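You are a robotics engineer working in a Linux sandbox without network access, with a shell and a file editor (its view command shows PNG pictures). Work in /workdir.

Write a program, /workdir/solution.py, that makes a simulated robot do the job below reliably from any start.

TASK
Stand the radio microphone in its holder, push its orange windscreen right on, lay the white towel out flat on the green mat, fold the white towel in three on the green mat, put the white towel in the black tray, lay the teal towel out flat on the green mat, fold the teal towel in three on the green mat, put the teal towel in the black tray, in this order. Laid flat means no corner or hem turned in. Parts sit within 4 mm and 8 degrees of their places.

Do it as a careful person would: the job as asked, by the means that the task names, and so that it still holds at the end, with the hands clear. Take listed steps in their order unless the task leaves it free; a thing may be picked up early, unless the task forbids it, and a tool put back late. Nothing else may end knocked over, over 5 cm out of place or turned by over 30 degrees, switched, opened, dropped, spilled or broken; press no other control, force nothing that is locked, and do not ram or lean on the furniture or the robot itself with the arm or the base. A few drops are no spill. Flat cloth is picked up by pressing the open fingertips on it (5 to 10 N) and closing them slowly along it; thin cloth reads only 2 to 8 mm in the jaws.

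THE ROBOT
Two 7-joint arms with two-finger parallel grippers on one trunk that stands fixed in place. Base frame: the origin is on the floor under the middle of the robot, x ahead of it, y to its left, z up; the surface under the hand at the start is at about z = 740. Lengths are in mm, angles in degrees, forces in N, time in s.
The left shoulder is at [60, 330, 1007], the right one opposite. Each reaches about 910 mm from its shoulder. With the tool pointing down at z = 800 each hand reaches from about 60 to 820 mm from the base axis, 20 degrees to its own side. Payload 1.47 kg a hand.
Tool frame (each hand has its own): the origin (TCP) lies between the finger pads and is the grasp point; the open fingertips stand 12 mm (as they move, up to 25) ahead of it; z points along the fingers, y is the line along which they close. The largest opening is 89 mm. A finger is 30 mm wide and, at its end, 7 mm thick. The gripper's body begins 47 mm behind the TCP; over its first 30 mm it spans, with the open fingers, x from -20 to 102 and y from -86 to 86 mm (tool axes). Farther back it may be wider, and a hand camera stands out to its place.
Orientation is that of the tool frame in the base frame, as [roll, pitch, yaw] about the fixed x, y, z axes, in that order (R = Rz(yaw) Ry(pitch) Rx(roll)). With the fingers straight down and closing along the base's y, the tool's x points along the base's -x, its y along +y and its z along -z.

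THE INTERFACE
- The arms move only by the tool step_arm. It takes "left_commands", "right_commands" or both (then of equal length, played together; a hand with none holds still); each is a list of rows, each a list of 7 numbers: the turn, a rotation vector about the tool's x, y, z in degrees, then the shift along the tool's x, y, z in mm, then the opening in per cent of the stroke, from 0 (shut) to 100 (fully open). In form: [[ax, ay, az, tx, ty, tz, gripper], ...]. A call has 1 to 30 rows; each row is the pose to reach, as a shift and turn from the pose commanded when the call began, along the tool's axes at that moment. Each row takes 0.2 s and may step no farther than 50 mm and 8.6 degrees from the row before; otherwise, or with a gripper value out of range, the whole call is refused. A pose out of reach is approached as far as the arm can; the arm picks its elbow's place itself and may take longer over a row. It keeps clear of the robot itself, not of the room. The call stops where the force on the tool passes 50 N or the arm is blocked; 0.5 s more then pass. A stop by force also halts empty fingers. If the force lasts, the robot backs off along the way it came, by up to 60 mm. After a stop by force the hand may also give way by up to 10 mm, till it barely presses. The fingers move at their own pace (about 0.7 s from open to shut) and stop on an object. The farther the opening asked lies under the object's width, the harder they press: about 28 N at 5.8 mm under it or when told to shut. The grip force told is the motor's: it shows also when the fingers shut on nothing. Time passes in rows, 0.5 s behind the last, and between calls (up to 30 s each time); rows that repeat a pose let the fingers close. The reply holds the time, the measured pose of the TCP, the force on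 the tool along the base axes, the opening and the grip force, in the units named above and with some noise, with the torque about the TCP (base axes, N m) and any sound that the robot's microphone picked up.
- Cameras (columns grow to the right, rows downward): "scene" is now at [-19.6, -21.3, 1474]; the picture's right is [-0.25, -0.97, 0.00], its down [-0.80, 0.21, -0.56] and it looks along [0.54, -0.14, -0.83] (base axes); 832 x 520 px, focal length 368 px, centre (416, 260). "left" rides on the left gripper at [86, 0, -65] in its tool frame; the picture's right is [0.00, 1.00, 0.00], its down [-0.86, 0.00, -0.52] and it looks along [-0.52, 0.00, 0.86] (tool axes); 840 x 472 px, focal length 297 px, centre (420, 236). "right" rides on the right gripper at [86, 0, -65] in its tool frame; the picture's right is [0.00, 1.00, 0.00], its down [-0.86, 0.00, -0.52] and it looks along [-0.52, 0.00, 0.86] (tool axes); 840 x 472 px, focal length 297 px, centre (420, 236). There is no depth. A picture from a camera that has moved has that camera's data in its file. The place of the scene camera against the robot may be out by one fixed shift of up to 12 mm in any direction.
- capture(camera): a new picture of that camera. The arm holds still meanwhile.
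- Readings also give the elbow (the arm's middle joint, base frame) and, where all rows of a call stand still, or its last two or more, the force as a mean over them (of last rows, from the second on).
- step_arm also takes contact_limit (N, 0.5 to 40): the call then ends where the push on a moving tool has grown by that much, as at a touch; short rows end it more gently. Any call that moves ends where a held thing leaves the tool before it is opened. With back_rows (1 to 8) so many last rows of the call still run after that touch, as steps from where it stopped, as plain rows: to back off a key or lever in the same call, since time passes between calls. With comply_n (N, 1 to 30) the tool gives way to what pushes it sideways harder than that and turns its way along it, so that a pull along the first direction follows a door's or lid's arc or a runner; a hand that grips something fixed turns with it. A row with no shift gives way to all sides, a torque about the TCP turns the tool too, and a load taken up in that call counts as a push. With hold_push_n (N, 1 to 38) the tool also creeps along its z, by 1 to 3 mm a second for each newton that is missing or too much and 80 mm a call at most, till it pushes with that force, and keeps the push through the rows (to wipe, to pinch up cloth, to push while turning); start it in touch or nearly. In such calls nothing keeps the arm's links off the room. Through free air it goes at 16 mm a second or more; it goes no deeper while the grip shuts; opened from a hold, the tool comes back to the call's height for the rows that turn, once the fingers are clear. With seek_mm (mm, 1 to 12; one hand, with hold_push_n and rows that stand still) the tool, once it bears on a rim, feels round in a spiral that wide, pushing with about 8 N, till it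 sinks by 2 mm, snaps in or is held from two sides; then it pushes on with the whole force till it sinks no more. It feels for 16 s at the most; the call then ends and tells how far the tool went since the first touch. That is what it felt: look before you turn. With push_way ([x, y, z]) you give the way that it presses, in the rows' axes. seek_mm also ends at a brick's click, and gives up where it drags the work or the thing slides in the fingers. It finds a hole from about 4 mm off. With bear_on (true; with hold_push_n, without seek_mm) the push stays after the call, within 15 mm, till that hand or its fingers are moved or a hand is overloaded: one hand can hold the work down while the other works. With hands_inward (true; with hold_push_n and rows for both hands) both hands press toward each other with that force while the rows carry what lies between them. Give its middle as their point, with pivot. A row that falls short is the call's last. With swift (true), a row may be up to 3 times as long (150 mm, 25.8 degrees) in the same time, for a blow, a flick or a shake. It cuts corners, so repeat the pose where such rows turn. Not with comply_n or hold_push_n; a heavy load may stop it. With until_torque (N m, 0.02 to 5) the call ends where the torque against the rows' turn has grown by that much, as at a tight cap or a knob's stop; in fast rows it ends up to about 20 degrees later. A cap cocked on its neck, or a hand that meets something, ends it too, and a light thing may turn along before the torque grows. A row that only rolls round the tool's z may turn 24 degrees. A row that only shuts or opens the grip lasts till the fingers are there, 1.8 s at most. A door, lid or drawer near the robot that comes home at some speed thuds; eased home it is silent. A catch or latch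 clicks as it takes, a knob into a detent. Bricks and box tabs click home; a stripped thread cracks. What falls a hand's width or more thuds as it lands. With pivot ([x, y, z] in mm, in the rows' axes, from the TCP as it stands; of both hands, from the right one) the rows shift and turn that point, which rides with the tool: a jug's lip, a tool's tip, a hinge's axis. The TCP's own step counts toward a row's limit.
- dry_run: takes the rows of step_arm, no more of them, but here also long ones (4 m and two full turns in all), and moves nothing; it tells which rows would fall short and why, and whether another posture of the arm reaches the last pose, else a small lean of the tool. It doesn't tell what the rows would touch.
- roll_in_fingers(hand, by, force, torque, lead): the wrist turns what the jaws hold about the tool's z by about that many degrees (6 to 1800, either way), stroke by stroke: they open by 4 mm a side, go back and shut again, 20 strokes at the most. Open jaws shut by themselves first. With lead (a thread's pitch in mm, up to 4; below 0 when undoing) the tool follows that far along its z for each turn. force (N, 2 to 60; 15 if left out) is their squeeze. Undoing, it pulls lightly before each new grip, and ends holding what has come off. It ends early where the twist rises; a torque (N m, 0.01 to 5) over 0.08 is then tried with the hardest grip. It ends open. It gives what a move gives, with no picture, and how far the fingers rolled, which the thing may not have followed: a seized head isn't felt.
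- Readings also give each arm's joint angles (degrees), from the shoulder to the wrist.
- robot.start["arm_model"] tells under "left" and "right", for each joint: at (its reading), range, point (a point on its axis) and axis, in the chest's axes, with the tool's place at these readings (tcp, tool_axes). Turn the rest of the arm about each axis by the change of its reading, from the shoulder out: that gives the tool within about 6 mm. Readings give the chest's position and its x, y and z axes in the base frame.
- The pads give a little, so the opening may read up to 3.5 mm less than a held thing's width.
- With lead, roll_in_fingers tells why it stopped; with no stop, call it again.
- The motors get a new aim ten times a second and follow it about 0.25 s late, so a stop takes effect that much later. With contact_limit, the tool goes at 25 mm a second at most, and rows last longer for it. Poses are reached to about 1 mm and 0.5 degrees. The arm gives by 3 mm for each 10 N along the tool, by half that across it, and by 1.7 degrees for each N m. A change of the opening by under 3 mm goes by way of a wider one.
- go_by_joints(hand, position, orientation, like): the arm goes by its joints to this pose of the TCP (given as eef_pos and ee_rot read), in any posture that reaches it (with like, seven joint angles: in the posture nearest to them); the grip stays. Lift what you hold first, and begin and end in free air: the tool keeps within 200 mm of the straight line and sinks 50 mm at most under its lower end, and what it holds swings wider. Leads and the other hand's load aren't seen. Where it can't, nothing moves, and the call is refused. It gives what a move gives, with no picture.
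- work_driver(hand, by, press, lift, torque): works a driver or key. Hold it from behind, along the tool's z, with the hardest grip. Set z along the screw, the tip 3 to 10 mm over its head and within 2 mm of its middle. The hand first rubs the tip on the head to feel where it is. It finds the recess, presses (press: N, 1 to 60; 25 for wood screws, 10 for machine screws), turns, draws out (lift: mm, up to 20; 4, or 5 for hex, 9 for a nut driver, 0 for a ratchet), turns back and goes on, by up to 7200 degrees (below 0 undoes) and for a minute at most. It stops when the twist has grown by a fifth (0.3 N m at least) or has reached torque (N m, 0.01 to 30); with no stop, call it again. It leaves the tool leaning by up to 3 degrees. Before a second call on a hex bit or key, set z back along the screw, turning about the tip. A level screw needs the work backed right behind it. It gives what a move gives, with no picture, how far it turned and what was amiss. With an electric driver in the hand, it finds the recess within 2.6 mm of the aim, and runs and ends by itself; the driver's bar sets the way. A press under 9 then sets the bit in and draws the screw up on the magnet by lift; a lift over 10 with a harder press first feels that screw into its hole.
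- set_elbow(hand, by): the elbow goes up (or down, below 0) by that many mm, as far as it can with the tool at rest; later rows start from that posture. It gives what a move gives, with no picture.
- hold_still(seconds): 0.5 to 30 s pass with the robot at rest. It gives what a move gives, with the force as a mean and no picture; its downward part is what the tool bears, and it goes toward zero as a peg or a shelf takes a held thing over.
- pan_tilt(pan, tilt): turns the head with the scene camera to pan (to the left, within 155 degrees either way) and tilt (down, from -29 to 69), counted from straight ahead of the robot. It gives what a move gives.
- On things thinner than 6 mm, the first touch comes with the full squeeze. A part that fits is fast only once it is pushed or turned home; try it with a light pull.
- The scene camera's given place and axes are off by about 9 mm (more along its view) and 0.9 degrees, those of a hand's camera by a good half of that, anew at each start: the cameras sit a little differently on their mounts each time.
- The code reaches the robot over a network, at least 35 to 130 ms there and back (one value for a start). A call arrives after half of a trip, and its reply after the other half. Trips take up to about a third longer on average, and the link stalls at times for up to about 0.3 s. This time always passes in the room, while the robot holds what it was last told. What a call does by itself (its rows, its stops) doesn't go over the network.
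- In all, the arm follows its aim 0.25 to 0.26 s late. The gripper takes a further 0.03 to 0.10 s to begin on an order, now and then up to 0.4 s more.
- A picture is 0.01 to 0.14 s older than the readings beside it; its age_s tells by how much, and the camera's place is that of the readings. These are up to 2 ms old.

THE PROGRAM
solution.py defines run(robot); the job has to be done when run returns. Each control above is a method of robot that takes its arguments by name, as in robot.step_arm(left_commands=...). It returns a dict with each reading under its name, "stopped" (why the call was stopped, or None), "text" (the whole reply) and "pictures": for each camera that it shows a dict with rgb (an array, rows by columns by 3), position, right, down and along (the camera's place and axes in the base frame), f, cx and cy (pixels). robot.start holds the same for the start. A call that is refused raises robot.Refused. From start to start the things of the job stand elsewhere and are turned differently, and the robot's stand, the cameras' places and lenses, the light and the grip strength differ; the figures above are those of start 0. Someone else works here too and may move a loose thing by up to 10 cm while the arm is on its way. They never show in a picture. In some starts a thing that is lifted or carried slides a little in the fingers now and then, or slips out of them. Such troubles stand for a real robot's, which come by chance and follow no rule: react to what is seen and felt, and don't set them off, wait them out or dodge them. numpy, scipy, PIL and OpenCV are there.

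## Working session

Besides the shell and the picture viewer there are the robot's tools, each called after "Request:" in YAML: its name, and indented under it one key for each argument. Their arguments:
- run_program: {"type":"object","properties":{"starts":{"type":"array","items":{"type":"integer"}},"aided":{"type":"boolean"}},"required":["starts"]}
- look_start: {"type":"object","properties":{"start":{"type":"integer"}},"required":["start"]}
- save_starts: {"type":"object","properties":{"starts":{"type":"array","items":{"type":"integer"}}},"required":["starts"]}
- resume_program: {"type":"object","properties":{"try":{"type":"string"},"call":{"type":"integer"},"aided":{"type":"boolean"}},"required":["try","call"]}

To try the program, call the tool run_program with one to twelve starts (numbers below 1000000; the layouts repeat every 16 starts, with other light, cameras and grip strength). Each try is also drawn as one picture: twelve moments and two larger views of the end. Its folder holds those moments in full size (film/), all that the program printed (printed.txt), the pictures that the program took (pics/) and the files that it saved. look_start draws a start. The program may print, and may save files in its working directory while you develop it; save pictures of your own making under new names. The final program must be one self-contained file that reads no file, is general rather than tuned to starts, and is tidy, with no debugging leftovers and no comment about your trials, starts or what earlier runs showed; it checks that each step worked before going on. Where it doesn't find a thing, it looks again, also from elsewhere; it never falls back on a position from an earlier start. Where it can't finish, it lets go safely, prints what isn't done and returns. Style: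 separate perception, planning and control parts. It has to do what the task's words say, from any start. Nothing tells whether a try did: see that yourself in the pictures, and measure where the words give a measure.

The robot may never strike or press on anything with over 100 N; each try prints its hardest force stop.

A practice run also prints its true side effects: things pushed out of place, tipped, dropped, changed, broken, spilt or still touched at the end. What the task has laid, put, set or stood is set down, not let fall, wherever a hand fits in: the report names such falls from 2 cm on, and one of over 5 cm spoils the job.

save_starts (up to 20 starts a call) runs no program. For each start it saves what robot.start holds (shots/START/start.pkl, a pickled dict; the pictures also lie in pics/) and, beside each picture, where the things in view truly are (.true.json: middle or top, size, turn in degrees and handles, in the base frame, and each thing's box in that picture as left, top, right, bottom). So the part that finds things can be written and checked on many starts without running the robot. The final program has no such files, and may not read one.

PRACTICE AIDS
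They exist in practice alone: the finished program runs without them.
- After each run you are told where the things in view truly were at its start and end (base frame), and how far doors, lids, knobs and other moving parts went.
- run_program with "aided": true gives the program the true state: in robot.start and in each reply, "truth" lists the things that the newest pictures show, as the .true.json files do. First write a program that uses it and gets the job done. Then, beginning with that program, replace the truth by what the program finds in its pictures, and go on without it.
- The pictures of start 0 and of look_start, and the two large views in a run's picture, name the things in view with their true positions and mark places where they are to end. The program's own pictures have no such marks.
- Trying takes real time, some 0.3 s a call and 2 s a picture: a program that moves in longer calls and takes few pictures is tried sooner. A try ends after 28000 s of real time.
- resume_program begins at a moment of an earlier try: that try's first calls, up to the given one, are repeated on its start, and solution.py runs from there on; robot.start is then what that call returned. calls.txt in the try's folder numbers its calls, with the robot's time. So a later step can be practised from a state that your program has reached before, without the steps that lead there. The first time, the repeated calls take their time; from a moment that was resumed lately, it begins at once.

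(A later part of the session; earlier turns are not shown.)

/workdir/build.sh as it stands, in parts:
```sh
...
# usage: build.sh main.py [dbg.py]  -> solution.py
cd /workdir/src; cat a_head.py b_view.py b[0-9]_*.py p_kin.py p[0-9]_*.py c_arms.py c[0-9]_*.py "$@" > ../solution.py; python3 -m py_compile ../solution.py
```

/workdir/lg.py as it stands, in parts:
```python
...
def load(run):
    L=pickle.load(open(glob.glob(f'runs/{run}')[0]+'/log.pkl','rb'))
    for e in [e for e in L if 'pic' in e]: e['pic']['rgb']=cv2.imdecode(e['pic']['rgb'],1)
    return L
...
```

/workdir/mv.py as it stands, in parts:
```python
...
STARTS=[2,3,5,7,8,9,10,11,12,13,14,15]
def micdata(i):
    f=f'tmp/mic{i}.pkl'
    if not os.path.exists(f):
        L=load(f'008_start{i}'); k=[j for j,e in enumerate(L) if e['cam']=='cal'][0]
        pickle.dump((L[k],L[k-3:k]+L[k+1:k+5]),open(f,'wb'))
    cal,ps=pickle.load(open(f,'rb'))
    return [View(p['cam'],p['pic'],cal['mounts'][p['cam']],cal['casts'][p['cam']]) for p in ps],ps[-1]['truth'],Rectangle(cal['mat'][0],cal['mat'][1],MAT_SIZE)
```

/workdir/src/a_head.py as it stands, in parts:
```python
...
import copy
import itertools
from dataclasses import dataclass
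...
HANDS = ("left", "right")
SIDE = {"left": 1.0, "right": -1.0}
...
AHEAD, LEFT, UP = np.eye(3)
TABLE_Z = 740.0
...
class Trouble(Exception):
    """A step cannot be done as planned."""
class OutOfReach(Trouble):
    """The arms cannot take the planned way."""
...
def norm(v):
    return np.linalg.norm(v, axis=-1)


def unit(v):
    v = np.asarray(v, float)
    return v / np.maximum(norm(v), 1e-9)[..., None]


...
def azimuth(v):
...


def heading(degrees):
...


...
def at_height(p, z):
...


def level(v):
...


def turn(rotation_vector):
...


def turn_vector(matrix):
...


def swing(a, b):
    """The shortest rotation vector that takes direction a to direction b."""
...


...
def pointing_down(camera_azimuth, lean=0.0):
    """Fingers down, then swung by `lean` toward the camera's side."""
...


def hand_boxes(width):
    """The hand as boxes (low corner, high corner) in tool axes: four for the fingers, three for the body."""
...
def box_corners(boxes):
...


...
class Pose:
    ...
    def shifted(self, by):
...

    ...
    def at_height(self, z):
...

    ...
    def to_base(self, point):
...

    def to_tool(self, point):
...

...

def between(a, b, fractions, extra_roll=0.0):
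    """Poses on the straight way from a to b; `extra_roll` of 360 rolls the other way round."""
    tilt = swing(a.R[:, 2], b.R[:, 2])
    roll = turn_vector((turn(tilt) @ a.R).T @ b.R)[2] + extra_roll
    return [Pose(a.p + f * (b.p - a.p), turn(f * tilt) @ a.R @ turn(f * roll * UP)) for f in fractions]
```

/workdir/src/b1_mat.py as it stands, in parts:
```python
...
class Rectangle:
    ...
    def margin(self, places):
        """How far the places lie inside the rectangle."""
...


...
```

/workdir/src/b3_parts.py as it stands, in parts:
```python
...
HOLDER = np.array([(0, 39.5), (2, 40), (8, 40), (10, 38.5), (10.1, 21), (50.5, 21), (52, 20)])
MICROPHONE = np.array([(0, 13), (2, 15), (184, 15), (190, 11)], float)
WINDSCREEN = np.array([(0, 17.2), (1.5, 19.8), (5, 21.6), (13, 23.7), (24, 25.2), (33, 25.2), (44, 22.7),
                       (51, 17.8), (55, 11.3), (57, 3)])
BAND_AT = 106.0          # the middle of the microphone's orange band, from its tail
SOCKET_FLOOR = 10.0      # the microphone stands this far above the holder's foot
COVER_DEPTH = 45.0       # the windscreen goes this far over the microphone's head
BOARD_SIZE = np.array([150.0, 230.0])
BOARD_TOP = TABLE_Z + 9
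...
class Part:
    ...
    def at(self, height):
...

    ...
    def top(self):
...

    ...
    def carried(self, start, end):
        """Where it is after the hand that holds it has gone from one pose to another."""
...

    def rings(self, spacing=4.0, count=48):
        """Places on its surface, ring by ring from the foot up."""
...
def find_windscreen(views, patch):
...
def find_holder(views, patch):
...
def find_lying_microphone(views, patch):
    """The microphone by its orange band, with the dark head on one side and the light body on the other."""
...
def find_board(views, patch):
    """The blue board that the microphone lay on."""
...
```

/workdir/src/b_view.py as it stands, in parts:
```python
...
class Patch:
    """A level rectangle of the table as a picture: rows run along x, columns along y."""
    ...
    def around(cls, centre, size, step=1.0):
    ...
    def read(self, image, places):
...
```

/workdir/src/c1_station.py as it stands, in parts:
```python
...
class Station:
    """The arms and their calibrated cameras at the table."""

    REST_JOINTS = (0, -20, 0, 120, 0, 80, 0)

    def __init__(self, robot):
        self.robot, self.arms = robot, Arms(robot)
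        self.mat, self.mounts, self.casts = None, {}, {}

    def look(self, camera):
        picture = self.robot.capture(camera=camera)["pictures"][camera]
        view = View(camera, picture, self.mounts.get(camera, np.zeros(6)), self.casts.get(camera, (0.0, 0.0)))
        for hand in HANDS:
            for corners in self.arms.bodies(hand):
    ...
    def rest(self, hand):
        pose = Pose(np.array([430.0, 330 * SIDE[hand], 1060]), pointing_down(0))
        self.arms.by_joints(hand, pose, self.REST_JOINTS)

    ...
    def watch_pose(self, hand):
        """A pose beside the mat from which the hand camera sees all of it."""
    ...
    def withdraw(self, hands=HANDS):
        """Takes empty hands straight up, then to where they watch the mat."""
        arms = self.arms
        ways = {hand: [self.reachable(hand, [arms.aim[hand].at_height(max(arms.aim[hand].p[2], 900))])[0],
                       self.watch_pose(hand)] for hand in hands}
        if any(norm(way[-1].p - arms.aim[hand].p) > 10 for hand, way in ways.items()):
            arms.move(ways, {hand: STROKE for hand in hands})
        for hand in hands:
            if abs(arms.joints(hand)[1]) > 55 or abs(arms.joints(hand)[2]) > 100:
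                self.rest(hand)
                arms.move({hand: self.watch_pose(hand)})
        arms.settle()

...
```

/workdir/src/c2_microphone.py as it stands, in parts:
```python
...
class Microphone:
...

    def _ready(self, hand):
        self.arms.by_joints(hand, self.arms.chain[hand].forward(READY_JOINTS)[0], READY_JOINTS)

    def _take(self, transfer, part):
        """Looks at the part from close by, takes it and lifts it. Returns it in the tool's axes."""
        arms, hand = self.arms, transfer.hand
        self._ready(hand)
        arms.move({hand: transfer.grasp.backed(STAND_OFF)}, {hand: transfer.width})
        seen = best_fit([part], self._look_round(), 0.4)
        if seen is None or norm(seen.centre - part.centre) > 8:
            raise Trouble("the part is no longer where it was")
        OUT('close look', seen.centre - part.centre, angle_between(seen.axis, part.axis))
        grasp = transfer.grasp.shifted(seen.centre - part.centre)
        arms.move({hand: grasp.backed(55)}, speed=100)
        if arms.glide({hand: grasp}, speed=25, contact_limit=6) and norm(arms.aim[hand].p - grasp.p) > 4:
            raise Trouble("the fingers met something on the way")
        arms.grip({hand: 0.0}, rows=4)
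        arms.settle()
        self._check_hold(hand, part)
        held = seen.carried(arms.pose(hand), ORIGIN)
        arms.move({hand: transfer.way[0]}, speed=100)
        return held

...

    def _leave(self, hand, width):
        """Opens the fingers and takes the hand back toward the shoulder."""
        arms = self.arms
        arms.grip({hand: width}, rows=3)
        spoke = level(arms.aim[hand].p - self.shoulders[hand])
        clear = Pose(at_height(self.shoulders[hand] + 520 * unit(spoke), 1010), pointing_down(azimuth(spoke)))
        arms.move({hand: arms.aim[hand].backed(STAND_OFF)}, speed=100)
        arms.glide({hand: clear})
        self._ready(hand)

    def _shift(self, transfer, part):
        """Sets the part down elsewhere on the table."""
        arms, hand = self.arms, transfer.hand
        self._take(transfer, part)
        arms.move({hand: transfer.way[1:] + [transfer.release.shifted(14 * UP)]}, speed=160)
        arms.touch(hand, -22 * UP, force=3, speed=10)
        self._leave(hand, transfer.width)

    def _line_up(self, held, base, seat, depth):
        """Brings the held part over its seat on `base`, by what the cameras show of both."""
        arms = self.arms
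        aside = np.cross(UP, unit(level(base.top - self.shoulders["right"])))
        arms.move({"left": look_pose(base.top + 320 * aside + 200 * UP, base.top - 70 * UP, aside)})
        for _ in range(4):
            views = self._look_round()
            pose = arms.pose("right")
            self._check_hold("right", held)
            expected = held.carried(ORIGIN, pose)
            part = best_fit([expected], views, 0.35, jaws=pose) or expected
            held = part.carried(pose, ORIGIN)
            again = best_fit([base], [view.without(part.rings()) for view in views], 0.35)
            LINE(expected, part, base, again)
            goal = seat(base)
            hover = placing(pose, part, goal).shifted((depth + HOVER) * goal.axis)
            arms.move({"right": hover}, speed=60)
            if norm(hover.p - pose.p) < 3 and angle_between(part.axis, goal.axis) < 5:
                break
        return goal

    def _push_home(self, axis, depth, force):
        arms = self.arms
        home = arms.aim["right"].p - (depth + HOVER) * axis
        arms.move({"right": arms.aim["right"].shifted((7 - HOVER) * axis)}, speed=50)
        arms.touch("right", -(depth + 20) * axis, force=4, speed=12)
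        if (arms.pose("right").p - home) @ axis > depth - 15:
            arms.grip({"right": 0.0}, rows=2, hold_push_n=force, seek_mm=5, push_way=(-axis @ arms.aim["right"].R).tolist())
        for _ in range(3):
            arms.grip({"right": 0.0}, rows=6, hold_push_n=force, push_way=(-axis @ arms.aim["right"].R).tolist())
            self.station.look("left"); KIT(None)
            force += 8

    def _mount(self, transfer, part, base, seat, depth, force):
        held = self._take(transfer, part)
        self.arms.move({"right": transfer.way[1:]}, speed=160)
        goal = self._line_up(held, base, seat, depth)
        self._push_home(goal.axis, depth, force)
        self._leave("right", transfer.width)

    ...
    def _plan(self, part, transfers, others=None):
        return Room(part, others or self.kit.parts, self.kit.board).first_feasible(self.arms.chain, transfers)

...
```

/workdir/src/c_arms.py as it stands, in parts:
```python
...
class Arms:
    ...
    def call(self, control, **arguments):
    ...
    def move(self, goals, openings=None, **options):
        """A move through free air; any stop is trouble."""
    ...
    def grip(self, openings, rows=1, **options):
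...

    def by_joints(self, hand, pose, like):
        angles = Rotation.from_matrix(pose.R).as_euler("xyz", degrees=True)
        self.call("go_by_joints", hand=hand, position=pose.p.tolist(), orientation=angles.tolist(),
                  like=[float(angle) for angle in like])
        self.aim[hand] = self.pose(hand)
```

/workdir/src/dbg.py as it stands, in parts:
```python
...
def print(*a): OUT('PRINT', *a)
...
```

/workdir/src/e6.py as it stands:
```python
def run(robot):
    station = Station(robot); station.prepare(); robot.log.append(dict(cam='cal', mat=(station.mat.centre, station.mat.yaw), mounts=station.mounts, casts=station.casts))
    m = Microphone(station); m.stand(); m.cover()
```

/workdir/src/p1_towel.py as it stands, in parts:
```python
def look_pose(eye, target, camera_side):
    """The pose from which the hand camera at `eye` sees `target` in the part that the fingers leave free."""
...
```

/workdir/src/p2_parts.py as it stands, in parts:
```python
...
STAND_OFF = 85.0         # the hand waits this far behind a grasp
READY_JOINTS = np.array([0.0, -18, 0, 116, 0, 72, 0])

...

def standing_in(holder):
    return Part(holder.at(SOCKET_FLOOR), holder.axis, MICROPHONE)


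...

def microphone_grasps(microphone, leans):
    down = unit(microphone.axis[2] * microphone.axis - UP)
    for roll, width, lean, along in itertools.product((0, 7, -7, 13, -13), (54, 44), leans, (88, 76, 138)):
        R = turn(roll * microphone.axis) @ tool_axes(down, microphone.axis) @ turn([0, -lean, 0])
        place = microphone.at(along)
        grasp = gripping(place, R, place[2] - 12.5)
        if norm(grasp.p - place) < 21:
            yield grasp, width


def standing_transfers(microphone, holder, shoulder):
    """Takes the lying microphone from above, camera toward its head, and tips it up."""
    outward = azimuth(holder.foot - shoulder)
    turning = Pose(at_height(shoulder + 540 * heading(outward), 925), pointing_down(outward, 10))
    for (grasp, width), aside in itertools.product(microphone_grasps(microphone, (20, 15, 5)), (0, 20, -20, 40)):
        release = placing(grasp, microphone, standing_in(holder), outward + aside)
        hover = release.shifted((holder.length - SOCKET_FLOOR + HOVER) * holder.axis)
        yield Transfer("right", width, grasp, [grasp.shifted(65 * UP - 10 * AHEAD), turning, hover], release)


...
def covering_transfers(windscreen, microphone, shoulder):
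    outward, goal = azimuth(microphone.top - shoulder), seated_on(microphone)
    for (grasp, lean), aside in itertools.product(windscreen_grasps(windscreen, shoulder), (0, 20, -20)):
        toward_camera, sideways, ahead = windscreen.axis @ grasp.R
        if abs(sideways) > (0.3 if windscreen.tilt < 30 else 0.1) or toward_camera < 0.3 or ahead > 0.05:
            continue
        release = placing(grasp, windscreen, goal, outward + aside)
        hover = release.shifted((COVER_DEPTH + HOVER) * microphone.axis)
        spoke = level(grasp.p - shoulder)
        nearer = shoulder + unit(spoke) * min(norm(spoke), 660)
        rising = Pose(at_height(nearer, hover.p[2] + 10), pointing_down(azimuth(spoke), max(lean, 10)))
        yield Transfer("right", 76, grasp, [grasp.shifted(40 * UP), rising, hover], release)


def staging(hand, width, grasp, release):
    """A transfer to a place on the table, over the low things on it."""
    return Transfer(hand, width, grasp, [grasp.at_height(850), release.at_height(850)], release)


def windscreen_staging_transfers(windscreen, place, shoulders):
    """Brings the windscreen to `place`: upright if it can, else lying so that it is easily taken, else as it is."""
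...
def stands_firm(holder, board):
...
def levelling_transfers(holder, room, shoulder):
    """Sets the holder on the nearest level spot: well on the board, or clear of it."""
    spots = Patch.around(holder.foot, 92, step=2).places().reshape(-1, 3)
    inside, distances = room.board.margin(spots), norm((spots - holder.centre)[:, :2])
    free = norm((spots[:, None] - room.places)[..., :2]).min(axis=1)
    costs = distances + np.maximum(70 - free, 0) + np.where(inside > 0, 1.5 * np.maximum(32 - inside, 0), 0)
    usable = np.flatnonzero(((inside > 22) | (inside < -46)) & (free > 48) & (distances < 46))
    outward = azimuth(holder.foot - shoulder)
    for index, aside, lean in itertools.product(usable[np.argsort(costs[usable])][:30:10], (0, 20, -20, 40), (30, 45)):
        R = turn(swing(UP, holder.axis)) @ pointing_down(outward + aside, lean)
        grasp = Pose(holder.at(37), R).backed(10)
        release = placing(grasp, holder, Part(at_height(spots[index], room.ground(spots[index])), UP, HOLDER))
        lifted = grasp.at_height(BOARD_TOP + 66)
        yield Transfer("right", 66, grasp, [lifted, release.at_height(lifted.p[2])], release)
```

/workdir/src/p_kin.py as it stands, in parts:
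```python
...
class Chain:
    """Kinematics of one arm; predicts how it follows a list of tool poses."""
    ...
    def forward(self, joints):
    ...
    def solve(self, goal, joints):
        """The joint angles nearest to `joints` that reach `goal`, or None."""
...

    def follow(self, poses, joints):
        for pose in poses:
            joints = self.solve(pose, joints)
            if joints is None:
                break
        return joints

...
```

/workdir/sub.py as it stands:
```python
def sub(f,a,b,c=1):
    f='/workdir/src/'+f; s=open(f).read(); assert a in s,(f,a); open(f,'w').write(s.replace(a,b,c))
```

```bash
cd /workdir && python3 - <<'E'
from sub import sub
sub('b3_parts.py','SOCKET_FLOOR = 10.0','SOCKET_FLOOR = 14.0')
sub('p_kin.py','''    def follow(self''','''    def posture(self, goal):
        """Plain joint angles, with the elbow up and the wrist not flipped, that reach `goal`; or None."""
        found = []
        for pitch in (60, -40):
            seed = np.array([azimuth(goal.backed(250).p - self.shoulder) * self.axes[0, 2], 25, 0, 110, 0, pitch, 0])
            pose, _, axes = self.forward(seed)
            seed[6] = np.clip(roll_between(pose, goal) * axes[6] @ pose.R[:, 2], -165, 165)
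            found.append(self.solve(goal, seed))
        return min((joints for joints in found if joints is not None),
                   key=lambda joints: np.abs(joints[[2, 4]]).sum(), default=None)

    def follow(self''')
sub('a_head.py','''def between(a, b''','''def roll_between(a, b):
    """The turn about the fingers that is left once they have been swung from pose a to pose b."""
    return turn_vector((turn(swing(a.R[:, 2], b.R[:, 2])) @ a.R).T @ b.R)[2]


def between(a, b''')
sub('a_head.py','''    tilt = swing(a.R[:, 2], b.R[:, 2])
    roll = turn_vector((turn(tilt) @ a.R).T @ b.R)[2] + extra_roll
''','''    tilt, roll = swing(a.R[:, 2], b.R[:, 2]), roll_between(a, b) + extra_roll
''')
s=open('src/p2_parts.py').read()
a=s.index('READY_JOINTS = '); b=s.index('def standing_in')
s=s[:a]+'''SWING_HEIGHT = 890.0     # the arm goes by its joints only above this


@dataclass
class Transfer:
    """How one hand takes a part, lifts it, brings it through `arrival` and lets it go at `release`."""
    hand: str
    width: float
    grasp: Pose
    lift: list
    arrival: list
    release: Pose

    @property
    def entry(self):
        return raised(self.grasp.backed(STAND_OFF))

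    @property
    def exit(self):
        backed = self.release.backed(STAND_OFF)
        return [backed, raised(backed.shifted(40 * UP - 40 * AHEAD))]


def raised(pose):
    return pose.at_height(max(pose.p[2], SWING_HEIGHT))


class Room:
    """What stands in the way of a hand that handles `part`."""

    FARTHEST = 950.0

    def __init__(self, part, others, board):
        self.part, self.board = part, board
        self.places = np.vstack([other.rings(8, 16).reshape(-1, 3) for other in others if other is not part])

    def ground(self, places):
        return np.where(self.board.margin(places) > -3, BOARD_TOP, TABLE_Z)

    def has_space(self, pose, width, margin, held_at=None):
        if held_at:
            part = self.part.carried(held_at, pose)
            radius = min(part.profile[:, 1].max(), part.length / 2)
            if self.distance_to_rod(part.at(radius), part.at(part.length - radius)) < radius + margin:
                return False
        boxes = hand_boxes(width)
        corners, local = pose.to_base(box_corners(boxes)), pose.to_tool(self.places)[:, None]
        return (np.min(corners[..., 2] - self.ground(corners)) > 1 and corners[..., 0].max() < self.FARTHEST
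                and norm(local - np.clip(local, boxes[:, 0], boxes[:, 1])).min() > margin)

    def distance_to_rod(self, first, last):
        return norm(self.places - np.linspace(first, last, 12)[:, None]).min()

    def _check_arm(self, chain, joints):
        if joints is None or np.abs(joints[[0, 2, 4]]).max() > 110:
            raise OutOfReach
        elbow, wrist = chain.forward(joints)[1][[3, 5]]
        if wrist[2] < TABLE_Z + 85 or self.distance_to_rod(elbow, wrist) < 75:
            raise OutOfReach

    def _straight(self, chain, joints, poses, *space):
        """The joints after going through `poses` on straight legs."""
        for start, goal in zip(poses, poses[1:]):
            fractions = np.linspace(1, 0, int(norm(goal.p - start.p) / 30) + 1, endpoint=False)
            route = (all(self.has_space(pose, *space) for pose in between(start, goal, fractions))
                     and chain.route(start, [goal], joints))
            joints = route[1] if route else None
            self._check_arm(chain, joints)
        return joints

    def _swing(self, chain, joints, goal, *space):
        """The joints after going by them to `goal`."""
        end = chain.posture(goal)
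        self._check_arm(chain, end)
        if not all(self.has_space(chain.forward(step)[0], *space) for step in np.linspace(joints, end, 12)[1:]):
            raise OutOfReach
        return end

    def first_feasible(self, chains, joints, transfers):
        """The first transfer that an arm can make from these joint angles, or None."""
        lifted = {}
        for transfer in transfers:
            chain, grasp, width = chains[transfer.hand], transfer.grasp, transfer.width
            key = transfer.hand, width, grasp.p.tobytes(), grasp.R.tobytes()
            if not all(norm(pose.backed(250).p - chain.shoulder) < 730 and self.has_space(pose, width, 4)
                       for pose in (grasp, transfer.release)):
                continue
            try:
                if key not in lifted:
                    lifted[key] = None
                    now = self._swing(chain, joints[transfer.hand], transfer.entry, width, 15)
                    now = self._straight(chain, now, [transfer.entry, grasp.backed(STAND_OFF), grasp], width, 4)
                    lifted[key] = self._straight(chain, now, [grasp] + transfer.lift, width, 2)
                if lifted[key] is not None:
                    now = self._swing(chain, lifted[key], transfer.arrival[0], width, 8, grasp)
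                    now = self._straight(chain, now, transfer.arrival, width, 8, grasp)
                    self._straight(chain, now, [transfer.arrival[-1], transfer.release] + transfer.exit, width, 4)
                    return transfer
            except OutOfReach:
                continue
        return None


'''+s[b:]
open('src/p2_parts.py','w').write(s)
f='p2_parts.py'
sub(f,'''    turning = Pose(at_height(shoulder + 540 * heading(outward), 925), pointing_down(outward, 10))
''','')
sub(f,'''        yield Transfer("right", width, grasp, [grasp.shifted(65 * UP - 10 * AHEAD), turning, hover], release)''',
'''        yield Transfer("right", width, grasp, lifting(grasp), [hover.shifted(30 * UP - 80 * AHEAD), hover], release)''')
sub(f,'''def microphone_grasps(''','''def lifting(grasp):
    return [grasp.shifted(40 * UP), raised(grasp.shifted(-np.clip(grasp.p[0] - 600, 0, 50) * AHEAD))]


def microphone_grasps(''')
sub(f,'''        spoke = level(grasp.p - shoulder)
        nearer = shoulder + unit(spoke) * min(norm(spoke), 660)
        rising = Pose(at_height(nearer, hover.p[2] + 10), pointing_down(azimuth(spoke), max(lean, 10)))
        yield Transfer("right", 76, grasp, [grasp.shifted(40 * UP), rising, hover], release)''',
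'''        yield Transfer("right", 76, grasp, lifting(grasp), [hover.shifted(20 * UP - 110 * AHEAD), hover], release)''')
sub(f,'for (grasp, lean), aside in','for (grasp, _), aside in')
sub(f,'[grasp.at_height(850), release.at_height(850)], release)','lifting(grasp), [raised(release)], release)')
sub(f,'[lifted, release.at_height(lifted.p[2])], release)','[lifted], [release.at_height(lifted.p[2])], release)')
sub('c_arms.py','''    def by_joints(self, hand, pose, like):
        angles = Rotation.from_matrix(pose.R).as_euler("xyz", degrees=True)
        self.call("go_by_joints", hand=hand, position=pose.p.tolist(), orientation=angles.tolist(),
                  like=[float(angle) for angle in like])
        self.aim[hand] = self.pose(hand)
''','''    def by_joints(self, hand, pose):
        """Swings the arm through free air into its plain posture for this pose."""
        like = self.chain[hand].posture(pose)
        if like is None:
            raise OutOfReach(f"the {hand} hand cannot reach {np.round(pose.p)}")
        angles = Rotation.from_matrix(pose.R).as_euler("xyz", degrees=True)
        self.call("go_by_joints", hand=hand, position=pose.p.tolist(), orientation=angles.tolist(), like=like.tolist())
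        self.aim[hand] = self.pose(hand)
        if self.readings["stopped"]:
            raise Trouble(self.readings["stopped"])
''')
sub('c1_station.py','''    REST_JOINTS = (0, -20, 0, 120, 0, 80, 0)

''','')
sub('c1_station.py','pose, self.REST_JOINTS)','pose)')
sub('c1_station.py','''            if abs(arms.joints(hand)[1]) > 55 or abs(arms.joints(hand)[2]) > 100:
                self.rest(hand)
                arms.move({hand: self.watch_pose(hand)})
''','''            if np.abs(arms.joints(hand) - arms.chain[hand].posture(self.watch_pose(hand))).max() > 25:
                arms.by_joints(hand, self.watch_pose(hand))
''')
f='c2_microphone.py'
sub(f,'''    def _ready(self, hand):
        self.arms.by_joints(hand, self.arms.chain[hand].forward(READY_JOINTS)[0], READY_JOINTS)

''','')
sub(f,'''        self._ready(hand)
        arms.move({hand: transfer.grasp''','''        arms.by_joints(hand, transfer.entry)
        arms.move({hand: transfer.grasp''')
sub(f,'''        arms.move({hand: transfer.way[0]}, speed=100)
''','''        arms.move({hand: transfer.lift}, speed=100)
        if transfer.lift[-1].p[2] >= SWING_HEIGHT:
            arms.by_joints(hand, transfer.arrival[0])
''')
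s=open('src/'+f).read(); a=s.index('    def _leave('); b=s.index('    def _shift')
s=s[:a]+'''    def _leave(self, transfer):
        arms, hand = self.arms, transfer.hand
        arms.grip({hand: transfer.width}, rows=3)
        arms.move({hand: dataclasses.replace(transfer, release=arms.aim[hand]).exit}, speed=100)
        arms.by_joints(hand, self.station.watch_pose(hand))

'''+s[b:]
s=s.replace('transfer.way[1:]','transfer.arrival').replace('self._leave(hand, transfer.width)','self._leave(transfer)').replace('self._leave("right", transfer.width)','self._leave(transfer)')
s=s.replace('first_feasible(self.arms.chain, transfers)','first_feasible(self.arms.chain, {hand: self.arms.joints(hand) for hand in HANDS}, transfers)')
s=s.replace('''        aside = np.cross(UP, unit(level(base.top - self.shoulders["right"])))
        arms.move({"left": look_pose(base.top + 320 * aside + 200 * UP, base.top - 70 * UP, aside)})
''','''        eye = np.array([min(base.top[0] - 130, 640), base.top[1] + 340, base.top[2] / 2 + 620])
        arms.move({"left": look_pose(eye, base.top - 90 * UP, level(eye - base.top))})
''')
s=s.replace('''        for _ in range(3):
            arms.grip({"right": 0.0}, rows=6''','''        for _ in range(3 * (force > 8)):
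            arms.grip({"right": 0.0}, rows=12''')
open('src/'+f,'w').write(s)
sub('a_head.py','import itertools','import dataclasses\nimport itertools')
sub('c1_station.py','''        if any(norm(way[-1].p - arms.aim[hand].p) > 10 for hand, way in ways.items()):''','''        if any(norm(way[-1].p - arms.aim[hand].p) > 10 or arms.opening[hand] < 85 for hand, way in ways.items()):''')
E
cat > t5.py <<'E'
from mv import *
import time
def layout(i):
    s,T=start(i); ch={h:Chain(s['arm_model'][h],s['chest position'],s['chest axes']) for h in HANDS}
    if i in STARTS:
        vs,T,mat=micdata(i); V=vs[:3]; P=Patch.around([760,-60],np.array([480,900]),2)
        return ch,find_holder(V,P),find_lying_microphone(V,P),find_windscreen(V,P),find_board(V,P),mat.centre
    c=lambda n:np.array(T[n]['centre']); a=heading(T['radio microphone']['yaw']+90); m=Part(c('radio microphone')-95*a,a,MICROPHONE)
    return ch,Part(c('microphone holder')-26*UP,UP,HOLDER),m,Part(c('foam windscreen')-28.5*UP,UP,WINDSCREEN),Rectangle(at_height(m.centre+39*np.cross(UP,a),740),azimuth(a)+90,BOARD_SIZE),np.array(T['green mat']['top'])
def desc(t,ch):
    if not t: return 'NONE'
    f=lambda P:'%.0f/%.0f'%(azimuth(np.cross(UP,P.R[:,1])),np.degrees(np.arctan2(P.R[2,0],-P.R[2,2])))
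    c=ch[t.hand]; g=lambda P:','.join('%.0f'%x for x in c.posture(P))
    return '%s %s>%s q%s>%s'%(t.hand[0],f(t.grasp),f(t.release),g(t.entry),g(t.arrival[0]))
def watch(mc,hand):
    outward = SIDE[hand] * LEFT; foot = mc + 55 * AHEAD
    return look_pose(foot + 350 * outward + 400 * UP, foot + 75 * outward, outward)
if __name__=='__main__':
  for i in range(16):
    ch,h,m,w,b,mc=layout(i); S={k:c.shoulder for k,c in ch.items()}; o=[]; t0=time.time(); Q={k:ch[k].posture(watch(mc,k)) for k in HANDS}
    if i<2: print(Q)
    if not stands_firm(h,b):
        r=Room(h,[m,w],b); t=r.first_feasible(ch,Q,levelling_transfers(h,r,S['right'])); o.append('LEVEL %.0f '%b.margin(h.foot))
        if t: h2=h.carried(t.grasp,t.release); o[-1]+='by %.0f to %.0f'%(norm(h2.centre-h.centre),b.margin(h2.foot)); h=h2
    for k in range(3):
        sm=standing_in(h); t=Room(w,[h,sm],b).first_feasible(ch,Q,covering_transfers(w,sm,S['right']))
        if t: o.append('COVER '+desc(t,ch)); break
        t=Room(w,[h,m],b).first_feasible(ch,Q,windscreen_staging_transfers(w,mc+[70,40,0],S)); o.append('STAGE '+desc(t,ch))
        if not t: break
        w=w.carried(t.grasp,t.release)
    o.append('MIC '+desc(Room(m,[h,w],b).first_feasible(ch,Q,standing_transfers(m,h,S['right'])),ch)[:16 if i else 99])
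    print(i,' | '.join(o),'%.1fs'%(time.time()-t0))
E
python3 t5.py; ./build.sh e6.py dbg.py
```

```text
{'left': array([ 25.3,  -4.6,  -1.9, 102.7,  17.4,  75. , 109.8]), 'right': array([-24.9,  -4.8,   3. , 100.2,  17.4,  91.7,  67.5])}
0 COVER r 24/40>5/40 q24,35,0,100,0,5,-0>6,-0,-0,125,-2,16,2 | MIC r -73/-20>5/70 q-4,39,6,75,16,72,68>6,24,-0,136,1,-50,-0 0.1s
{'left': array([  6.7, -10. ,   3.5, 107.5,  19.1,  79.7,  97.1]), 'right': array([-12.3, -10.1,   3.2, 106.4,  18.8,  86.9,  79.2])}
1 COVER r 29/40>15/40 q29,35,-0,100,-0,5,0>18,3,-1,121,-6,16,7 | MIC r -87/-20>15/70  0.1s
2 STAGE r 22/40>30/40 q22,43,0,86,0,11,-0>30,1,-0,151,-0,-13,0 | COVER r 50/0>15/87 q30,12,0,115,0,53,-20>21,21,-1,140,5,-69,0 | MIC r -90/-20>15/70  0.7s
3 LEVEL -7 by 36 to -47 | COVER r 22/40>4/39 q22,31,0,106,0,3,-0>5,-0,-0,125,-2,16,3 | MIC r -90/-20>4/70 q 0.2s
4 LEVEL 18 by 11 to 28 | COVER r 30/40>16/40 q30,32,0,105,-0,3,0>19,-1,-1,125,-7,16,9 | MIC r -92/-20>16/70  0.1s
5 STAGE r 8/40>35/55 q28,37,-11,97,-15,8,27>35,13,-0,152,-0,-40,0 | COVER r 35/40>12/40 q35,-3,-0,157,-0,-14,0>16,-3,-2,127,-20,17,17 | MIC r -104/-20>12/70 0.4s
6 LEVEL 2 by 28 to 27 | COVER r 25/40>10/40 q25,29,-0,111,-0,1,0>11,-3,0,128,-4,15,5 | MIC r -93/-20>10/70  0.2s
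7 LEVEL 7 by 32 to 29 | STAGE r 28/50>115/-20 q28,37,-0,104,-0,-11,0>40,9,-8,120,-23,56,-69 | COVER r -56/-10>6/87 q15,9,4,119,11,55,68>9,19,-1,145,3,-70,-0 | MIC r -95/-20>6/70 q 0.8s
8 LEVEL 4 by 30 to 29 | COVER r 23/40>11/40 q23,25,-0,116,-0,-1,0>14,1,-1,123,-7,17,7 | MIC r -84/-20>11/70  0.1s
9 LEVEL 0 by 43 to -46 | STAGE r 15/40>35/40 q15,39,-0,93,-0,8,0>35,5,-0,146,0,-11,-0 | COVER r 35/40>9/41 q35,-3,0,157,0,-14,-0>11,-2,0,129,0,12,2 | MIC r -89/-20>9/70 q 0.4s
10 LEVEL -6 by 36 to -46 | COVER r 27/40>5/41 q27,47,0,78,0,14,0>5,-3,1,130,-8,13,7 | MIC r -100/-20>5/70  0.1s
11 LEVEL -17 by 26 to -46 | COVER r 26/40>8/40 q26,33,-0,103,-0,4,0>10,3,-0,122,-2,15,4 | MIC r -82/-20>8/70 q 0.1s
12 LEVEL -2 by 41 to -46 | STAGE r 21/40>39/40 q21,50,-0,74,-0,16,-0>39,10,-0,140,-0,-10,-0 | COVER r 39/40>13/40 q39,1,-0,151,-0,-13,-0>15,0,-0,125,-2,15,4 | MIC r -87/-20>13/70  0.3s
13 LEVEL -9 by 34 to -47 | STAGE r 37/40>39/40 q37,43,-0,86,-0,11,-0>39,10,-0,140,0,-10,-0 | COVER r 39/0>18/89 q39,22,-0,101,-0,57,0>24,37,-2,115,5,-61,0 | MIC r -93/-20>18/70  0.7s
14 LEVEL 13 by 19 to 31 | STAGE r 16/40>30/40 q16,41,-0,90,0,9,-0>30,1,-0,151,-0,-13,0 | COVER r 30/40>10/38 q30,-8,-0,162,-0,-14,-0>13,-2,-0,126,-3,19,5 | MIC r -85/-20>10/70  0.4s
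15 LEVEL 14 by 16 to 30 | STAGE r 27/40>35/55 q27,40,0,92,0,9,-0>35,13,-0,151,-0,-40,0 | COVER r 35/40>16/38 q35,-3,0,157,0,-14,-0>18,-1,1,124,7,19,-1 | MIC r -96/-20>16/70  0.4s
```

Request:
run_program:
  starts: [0,2,7,9]
  aided: true

```text
start 0: the program ran to its end; ended at 112 s after 81 calls; force stops 0; side effects: none; picture: runs/010_start0/film.png
truly, at the start (base frame, mm): microphone holder middle [769.0, -274.0, 775.0], turned 33.0 degrees; radio microphone middle [673.0, -230.0, 764.0], turned -163.0 degrees; foam windscreen middle [780.0, -15.0, 768.0], turned -12.0 degrees; white towel middle [321.0, -567.0, 760.0], its own corners [[411.0, -573.0, 754.0], [320.0, -543.0, 742.0], [364.0, -501.0, 759.0], [254.0, -696.0, 749.0]], 26% lying open; green mat top [425.0, -170.0, 740.0], turned 90.0 degrees; stage tray top [327.0, 257.0, 744.0], turned -89.0 degrees; teal towel middle [305.0, -814.0, 755.0], its own corners [[398.0, -857.0, 743.0], [323.0, -795.0, 742.0], [163.0, -715.0, 715.0], [284.0, -960.0, 743.0]], 47% lying open; black tray middle [327.0, 257.0, 752.0], turned -89.0 degrees
truly, at the end (base frame, mm): microphone holder middle [770.0, -274.0, 775.0], turned 34.0 degrees; radio microphone middle [770.0, -274.0, 858.0], turned 1.0 degrees; foam windscreen middle [770.0, -274.0, 941.0], turned -33.0 degrees; white towel middle [321.0, -567.0, 760.0], its own corners [[411.0, -573.0, 754.0], [320.0, -543.0, 742.0], [364.0, -501.0, 759.0], [254.0, -696.0, 749.0]], 26% lying open; green mat top [425.0, -170.0, 740.0], turned 90.0 degrees; stage tray top [327.0, 257.0, 744.0], turned -89.0 degrees; teal towel middle [305.0, -814.0, 755.0], its own corners [[398.0, -857.0, 743.0], [323.0, -795.0, 742.0],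 [163.0, -715.0, 715.0], [284.0, -960.0, 743.0]], 47% lying open; black tray middle [327.0, 257.0, 752.0], turned -89.0 degrees

start 2: the program ran to its end; ended at 167 s after 109 calls; force stops 0; side effects: none; picture: runs/010_start2/film.png
truly, at the start (base frame, mm): microphone holder middle [736.0, -153.0, 775.0], turned -86.0 degrees; radio microphone middle [666.0, -120.0, 764.0], turned 180.0 degrees; foam windscreen middle [830.0, -15.0, 765.0], turned -49.0 degrees; white towel middle [417.0, -517.0, 762.0], its own corners [[500.0, -508.0, 769.0], [415.0, -479.0, 742.0], [475.0, -439.0, 743.0], [370.0, -658.0, 750.0]], 26% lying open; green mat top [425.0, -120.0, 740.0], turned 90.0 degrees; stage tray top [384.0, 380.0, 744.0], turned -95.0 degrees; teal towel middle [309.0, -751.0, 754.0], its own corners [[393.0, -810.0, 743.0], [321.0, -743.0, 742.0], [168.0, -621.0, 739.0], [264.0, -895.0, 743.0]], 48% lying open; vocal board middle [705.0, -120.0, 747.0], turned -90.0 degrees; black tray middle [384.0, 380.0, 752.0], turned -95.0 degrees; blue t-shirt middle [795.0, -614.0, 800.0], its own corners (two of the hem, then the upper outer ends) [[705.0, -589.0, 746.0], [752.0, -605.0, 745.0], [689.0, -636.0, 760.0], [722.0, -653.0, 745.0]], the middle of its top edge [828.0, -633.0, 842.0], 9% lying open; laundry tub middle [785.0, -613.0, 780.0], turned -90.0 degrees
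truly, at the end (base frame, mm): microphone holder middle [736.0, -152.0, 775.0], turned -86.0 degrees; radio microphone middle [736.0, -151.0, 858.0], turned 12.0 degrees; foam windscreen middle [735.0, -152.0, 957.0], turned -59.0 degrees; white towel middle [417.0, -517.0, 762.0], its own corners [[500.0, -508.0, 769.0], [415.0, -479.0, 742.0], [475.0, -439.0, 743.0], [370.0, -658.0, 750.0]], 26% lying open; green mat top [425.0, -120.0, 740.0], turned 90.0 degrees; stage tray top [384.0, 380.0, 744.0], turned -95.0 degrees; teal towel middle [309.0, -751.0, 754.0], its own corners [[393.0, -810.0, 743.0], [321.0, -743.0, 742.0], [168.0, -621.0, 739.0], [264.0, -895.0, 743.0]], 48% lying open

start 7: the program ran to its end; ended at 91 s after 71 calls; force stops 0; side effects: singer mic is still touched; picture: runs/010_start7/film.png
truly, at the start (base frame, mm): microphone holder middle [762.0, -276.0, 775.0], turned -83.0 degrees; radio microphone middle [663.0, -160.0, 764.0], turned 175.0 degrees; foam windscreen middle [769.0, 49.0, 769.0], turned -90.0 degrees; white towel middle [355.0, -576.0, 762.0], its own corners [[464.0, -589.0, 758.0], [364.0, -542.0, 742.0], [415.0, -517.0, 748.0], [311.0, -686.0, 743.0]], 28% lying open; green mat top [425.0, -170.0, 740.0], turned 90.0 degrees; stage tray top [331.0, 279.0, 744.0], turned -91.0 degrees; teal towel middle [454.0, -820.0, 756.0], its own corners [[550.0, -845.0, 743.0], [467.0, -798.0, 742.0], [283.0, -750.0, 743.0], [472.0, -964.0, 743.0]], 45% lying open; vocal board middle [702.0, -163.0, 747.0], turned -95.0 degrees; red t-shirt middle [788.0, 318.0, 790.0], its own corners (two of the hem, then the upper outer ends) [[911.0, 321.0, 746.0], [774.0, 308.0, 745.0], [902.0, 377.0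, 745.0], [857.0, 261.0, 745.0]], the middle of its top edge [652.0, 351.0, 748.0], 11% lying open; black tray middle [331.0, 279.0, 752.0], turned -91.0 degrees
truly, at the end (base frame, mm): microphone holder middle [739.0, -251.0, 775.0], turned -83.0 degrees; radio microphone middle [612.0, -159.0, 874.0], turned 175.0 degrees; foam windscreen middle [497.0, -130.0, 765.0], turned 25.0 degrees; white towel middle [355.0, -576.0, 762.0], its own corners [[464.0, -589.0, 758.0], [364.0, -542.0, 742.0], [415.0, -517.0, 748.0], [311.0, -686.0, 743.0]], 28% lying open; green mat top [425.0, -170.0, 740.0], turned 90.0 degrees; stage tray top [331.0, 279.0, 744.0], turned -91.0 degrees; teal towel middle [454.0, -820.0, 756.0], its own corners [[550.0, -845.0, 743.0], [467.0, -798.0, 742.0], [283.0, -750.0, 743.0], [472.0, -964.0, 743.0]], 45% lying open; vocal board middle [702.0, -163.0, 747.0], turned -95.0 degrees; black tray middle [331.0, 279.0, 752.0], turned -91.0 degrees

start 9: the program ran to its end; ended at 148 s after 96 calls; force stops 0; side effects: none; picture: runs/010_start9/film.png
truly, at the start (base frame, mm): microphone holder middle [732.0, -182.0, 774.0], turned -90.0 degrees; radio microphone middle [663.0, -63.0, 764.0], turned -180.0 degrees; foam windscreen middle [842.0, -123.0, 768.0], turned 10.0 degrees; white towel middle [318.0, -477.0, 763.0], its own corners [[409.0, -521.0, 766.0], [324.0, -448.0, 742.0], [384.0, -419.0, 747.0], [253.0, -605.0, 745.0]], 27% lying open; green mat top [425.0, -70.0, 740.0], turned 90.0 degrees; stage tray top [335.0, 373.0, 744.0], turned -89.0 degrees; teal towel middle [449.0, -779.0, 757.0], its own corners [[549.0, -793.0, 743.0], [460.0, -753.0, 743.0], [304.0, -670.0, 753.0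], [509.0, -858.0, 757.0]], 33% lying open; black tray middle [335.0, 373.0, 752.0], turned -89.0 degrees; vocal board middle [702.0, -62.0, 747.0], turned -90.0 degrees
truly, at the end (base frame, mm): microphone holder middle [751.0, -139.0, 775.0], turned -91.0 degrees; radio microphone middle [751.0, -139.0, 858.0], turned 13.0 degrees; foam windscreen middle [541.0, -74.0, 768.0], turned 30.0 degrees; white towel middle [318.0, -477.0, 763.0], its own corners [[409.0, -521.0, 766.0], [324.0, -448.0, 742.0], [384.0, -419.0, 747.0], [253.0, -605.0, 745.0]], 27% lying open; green mat top [425.0, -70.0, 740.0], turned 90.0 degrees; stage tray top [335.0, 373.0, 744.0], turned -89.0 degrees; teal towel middle [449.0, -779.0, 757.0], its own corners [[549.0, -793.0, 743.0], [460.0, -753.0, 743.0], [304.0, -670.0, 753.0], [509.0, -858.0, 757.0]], 33% lying open; vocal board middle [703.0, -62.0, 747.0], turned -90.0 degrees; black tray middle [335.0, 373.0, 752.0], turned -89.0 degrees
```

```bash
cd /workdir && cat > tr.sh <<'E'
#!/bin/bash
# tr.sh RUN N : last N lines of the trace without captures and holds
grep -v -e capture -e ' hold ' runs/$1/trace.txt | tail -n $2 | sed -e "s/'push_way': \[[^]]*\]//; s/t=\([0-9]*\)\/[0-9]*/t\1/; s/\.0\([],]\)/\1/g; s/, /,/g" | cut -c1-${3:-230}
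E
chmod +x tr.sh; ./tr.sh 010_start0 20; echo; ./tr.sh 010_start2 20; echo;  ./tr.sh 010_start7 3 600; echo; ./tr.sh 010_start9 14
```

```text
#57 step9 t78  R [724.8,-17.4,891.4] q26,36,-1,97,-2,7,4 f[-0.1,-0.3,-0.4] gap 50.6/28 
#58 go_b t80  R [654.1,-273.3,1030.6] q9,0,-3,124,-5,15,5 f[0.6,0,0.2] gap 50.6/28 
#59 step6 t82  R [762.8,-274.9,1009] q6,21,-2,100,-1,19,1 f[0.2,0.7,-0.5] gap 50.6/28 
#60 step8 t85  L [680.8,-35.5,1103.5] q10,29,20,72,24,52,125 f[-0.4,0.1,-0.6] gap 88.7/0 
>> KIT h [769,-274,775] t0 ; m [770,-274,858] t0 ; w [771,-274,1003] t1 ;
>> LINE exp/seen/base/again [-1.2  0.2 -0.1] t4 [-0.8 -1.   0.9] t1 [ 0.2 -0.2 -0.9] t0 [-0.7  1.7 -2.7] t3
#65 step3 t88  R [762.8,-274.7,1008] q6,22,-2,100,-1,20,1 f[0.3,-0.3,-0.1] gap 50.6/28 
#66 step2 t88  R [763.8,-274.2,993.6] q6,23,-2,100,-1,18,1 f[0.3,1,0.5] gap 50.6/28 
#67 step28 t94 {'contact_limit': 4} R [762.8,-273.5,947.5] q6,26,-2,104,-1,11,1 f[1,1.2,0.8] gap 50.6/28 heard: snap | stopped in row 23 (right hand): TOUCH
#68 step12 t96 {'hold_push_n': 10,} R [763.4,-273.8,947.2] q6,26,-2,104,-1,10,1 f[-2.3,1.2,8.9] gap 50.6/28 
>> KIT h [769,-274,775] t0 ; m [771,-274,858] t1 ; w [771,-273,941] t1 ;
#70 step12 t100 {'hold_push_n': 18,} R [765,-273.4,947.2] q6,26,-2,104,-1,9,1 f[-3.5,1.1,16.6] gap 50.6/28 
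>> KIT h [770,-274,775] t0 ; m [772,-274,858] t1 ; w [773,-273,942] t1 ;
#72 step12 t102 {'hold_push_n': 26,} R [767.3,-273.4,945.7] q6,27,-2,104,-1,7,1 f[-3.3,0.8,24.1] gap 50.6/28 
>> KIT h [770,-274,775] t0 ; m [773,-274,858] t2 ; w [776,-273,942] t2 ;
#74 step3 t104  R [762.4,-274.4,917.4] q6,29,-2,104,-1,8,1 f[-0.5,0.2,8.3] gap 75.9/0 
#75 step10 t106  R [670.6,-277.7,1024.9] q7,4,-2,120,-3,17,3 f[-0.6,0.8,0.1] gap 75.9/0 
#76 go_b t109  R [479.7,-417.8,1105.7] q-22,-5,0,100,17,92,68 f[0.1,-0.6,0.5] gap 75.9/0 
#77 step8 t111  L [479.9,77.9,1106.2] q4,-5,18,102,19,76,108 f[0.2,-0.2,-0.1] gap 88.7/0 R [479.7,-416.9,1106] q-22,-5,0,100,17,92,68 f[0,-0.9,-0.5] gap 88.6/0 
>> KIT h [770,-274,775] t0 [ 0.4 -0.3  0. ] t0; m [770,-274,858] t0 [ 0.3 -0.3 -8.4] t1; w [770,-274,941] t0 [0.5 0.2 0.1] t4;

#83 step7 t135  L [646.4,89.4,1103.6] q-0,13,15,92,36,56,109 f[-0.8,-0.5,-0.5] gap 88.7/0 
>> KIT h [735,-152,775] t0 ; m [735,-152,858] t0 ; w [736,-152,1005] t2 ;
>> LINE exp/seen/base/again [-1.7 -0.2 -1.7] t7 [-0.2 -1.3  0.7] t10 [-0.1  0.  -0.9] t0 [-1.5  1.7 -2.1] t3
#88 step4 t138  R [724.6,-152.1,997.9] q65,84,-76,114,16,-66,71 f[0.4,-0.8,0] gap 48.7/28 
>> KIT h [735,-152,775] t0 ; m [735,-152,858] t0 ; w [736,-150,1001] t8 ;
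>> LINE exp/seen/base/again [-0.4 -0.2  0.9] t0 [ 0.1 -0.4  0.8] t1 [-0.1  0.  -0.9] t0 [-1.8  2.7 -1.5] t3
#93 step3 t141  R [723.7,-154,998.3] q65,83,-76,114,16,-66,71 f[0.1,0.1,-0.1] gap 48.7/27 
#94 step2 t142  R [724.2,-153.5,981.7] q65,86,-75,113,18,-66,71 f[0.1,-0.1,-0.1] gap 48.7/27 
#95 step28 t145 {'contact_limit': 4} R [723.5,-153.5,961.2] q64,88,-73,112,21,-67,70 f[1.2,-0.7,0.1] gap 48.7/27 stopped in row 12 (right hand): TOUCH
#96 step12 t148 {'hold_push_n': 10,} R [722.8,-153.6,959.4] q64,89,-72,112,23,-67,69 f[-0.7,-0.6,8.6] gap 48.7/28 
>> KIT h [735,-152,775] t0 ; m [736,-150,858] t1 ; w [734,-151,963] t9 ;
#98 step12 t151 {'hold_push_n': 18,} R [722.9,-153.5,957] q64,89,-72,111,24,-67,69 f[-2,-1.5,16.2] gap 48.7/28 
>> KIT h [735,-152,775] t0 ; m [736,-150,858] t1 ; w [734,-151,960] t9 ;
#100 step12 t154 {'hold_push_n': 26,} R [722.8,-153.8,953] q63,90,-72,111,25,-67,68 f[-3,-1.8,23.9] gap 48.7/28 
>> KIT h [736,-152,775] t0 ; m [736,-150,858] t1 ; w [734,-151,957] t8 ;
#102 step3 t157  R [723.2,-154.1,952.5] q63,89,-71,111,24,-67,68 f[-0.6,-0.4,0.4] gap 75.8/0 
#103 step10 t159  R [602.9,-173.4,963.1] q78,83,-69,139,23,-80,71 f[0.2,0.7,-0.1] gap 75.8/0 
#104 go_b t164  R [479.8,-367.8,1106.1] q-16,-8,0,104,18,89,73 f[-1,-0.2,-0.5] gap 75.8/0 
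#105 step7 t165  L [479.2,128.1,1105.7] q1,-8,15,106,20,78,102 f[0.3,-0.1,0.8] gap 88.7/0 R [479.3,-368.5,1105.2] q-16,-8,0,104,18,89,74 f[0.1,-0.2,0.9] gap 88.6/0 
>> KIT h [736,-152,775] t0 [ 0.1  0.5 -0. ] t0; m [736,-151,858] t0 [ 0.1 -0.5  1.8] t1; w [735,-152,957] t3 [ 0.2  1.1 -0.1] t2;

#70 step9 t91  R [611.9,-158,889.7] q4,22,8,105,22,50,93 f[0.2,-0.4,-1.5] gap 30.1/26 
#71 go_by_joints REFUSED it found no way there; nothing moved
EXC call:1308 < by_joints:1404 < _take:1556 < _mount:1611 < stand:1643 < run:1925 < run:1970 <run_path>.Trouble: go_by_joints was refused: it found no way there; nothing moved

>> KIT h [752,-145,775] t0 ; m [752,-145,919] t1 ; w [500,-27,768] t0 ;
>> LINE exp/seen/base/again [ 0.7  0.3 -0.6] t1 [ 0.2 -0.6 -0.5] t0 [ 0.7  1.2 -0.4] t0 [ 0.3 -0.7 -1.3] t0
#79 step3 t106  R [736.4,-149,914.6] q16,39,-2,116,-2,-45,3 f[-0.9,0.7,-2.5] gap 30.3/27 
#80 step2 t107  R [736.2,-148.1,899.8] q16,41,-2,115,-1,-47,3 f[-0.2,0,-1.4] gap 30.3/27 
#81 step25 t109 {'contact_limit': 4} R [737.3,-148.9,887.6] q16,43,-2,114,-1,-48,3 f[-0.2,-0.4,-2.5] gap 30.3/27 stopped in row 7 (right hand): TOUCH
#82 step2 t128 {'hold_push_n': 8,'seek_mm': 5,} R [741.8,-143.1,854.4] q17,50,-1,110,1,-51,2 f[0.3,-0.7,5] gap 30.3/27 the right tool went since the first touch: [4.1,5.5,0]
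#83 step3 t131  R [740.7,-143.4,854.6] q17,50,-1,110,2,-51,2 f[-0.3,0.1,-0.2] gap 54.0/0 
#84 step10 t134  R [624.5,-165.6,916.8] q19,27,-1,140,4,-58,0 f[-0.3,-0.5,0.3] gap 54.0/0 
#85 go_b t138  R [480.1,-317.7,1106.2] q-8,-10,-1,106,18,87,80 f[-0.1,0.8,0.7] gap 54.0/0 
#86 step8 t140  L [480.3,177.9,1107.1] q-6,-10,15,107,21,80,96 f[0.2,-0.2,0.7] gap 88.8/0 R [480.6,-318.6,1105.3] q-8,-10,-1,106,18,87,80 f[-0.2,-0.2,0.3] gap 88.8/0 
>> KIT h [751,-139,775] t0 [ 1.3  1.1 -0.3] t0; m [751,-139,858] t0 [ 1.   1.3 -0.9] t0; w [500,-27,768] t0 [ 0.5 -0.5  0.5] t1;
#91 go_b t145  R [449.8,-62.8,890] q32,-4,3,157,1,-14,-1 f[-0.6,0.3,-0.4] gap 88.8/0 
#92 step4 t146  R [450.8,-60.7,841.6] q33,7,2,157,-0,-24,0 f[-0.5,0.2,0.1] gap 75.8/0 
EXC _take:1544 < _mount:1611 < cover:1647 < run:1925 < run:1970 <run_path>.Trouble: the part is no longer where it was
```

```bash
cd /workdir && grep -n -E '^ *(6[6-9]|7[0-5])\b' runs/010_start0/calls.txt | cut -c1-400; ls runs/010_start0/ runs/010_start0/film; cat > t7.py <<'E'
from t5 import *
ch=layout(0)[0]['right']
q0=np.array([4,22,8,105,22,50,93.]); P=Pose(np.array([739-80-15,-253,945.]),pointing_down(6,70)); q1=ch.posture(P); print(q1)
for q in np.linspace(q0,q1,8): print(np.round(ch.forward(q)[0].p))
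L=load('010_start2'); ims=[]
for e in L:
    if e['cam'] in ('left','right','scene') and e['n'] in (85,86,87,101): ims.append(cv2.resize(bgr(e['pic']['rgb']),(840,472)))
cv2.imwrite('tmp/a.png',np.vstack([np.hstack(ims[:2]),np.hstack(ims[2:4])]))
E
python3 t7.py
```

```text
66:66 88.4 s step_arm
67:67 93.5 s step_arm
68:68 96.4 s step_arm
69:69 96.5 s capture
70:70 99.5 s step_arm
71:71 99.5 s capture
72:72 102.5 s step_arm
73:73 102.6 s capture
74:74 104.0 s step_arm
75:75 106.5 s step_arm
runs/010_start0/:
calls.txt
film
film.png
log.pkl
pics
printed.txt
solution.py
trace.txt

runs/010_start0/film:
00_0s.png
01_9s.png
02_17s.png
03_25s.png
04_38s.png
05_51s.png
06_68s.png
07_74s.png
08_86s.png
09_94s.png
10_112s.png
11_112s.png
[  9.6  21.1  -0.8 141.5   3.3 -52.6  -0.7]
[ 611. -158.  886.]
[ 638. -183.  869.]
[ 659. -207.  863.]
[ 673. -226.  866.]
[ 679. -241.  877.]
[ 676. -250.  895.]
[ 665. -253.  918.]
[ 644. -253.  945.]
```

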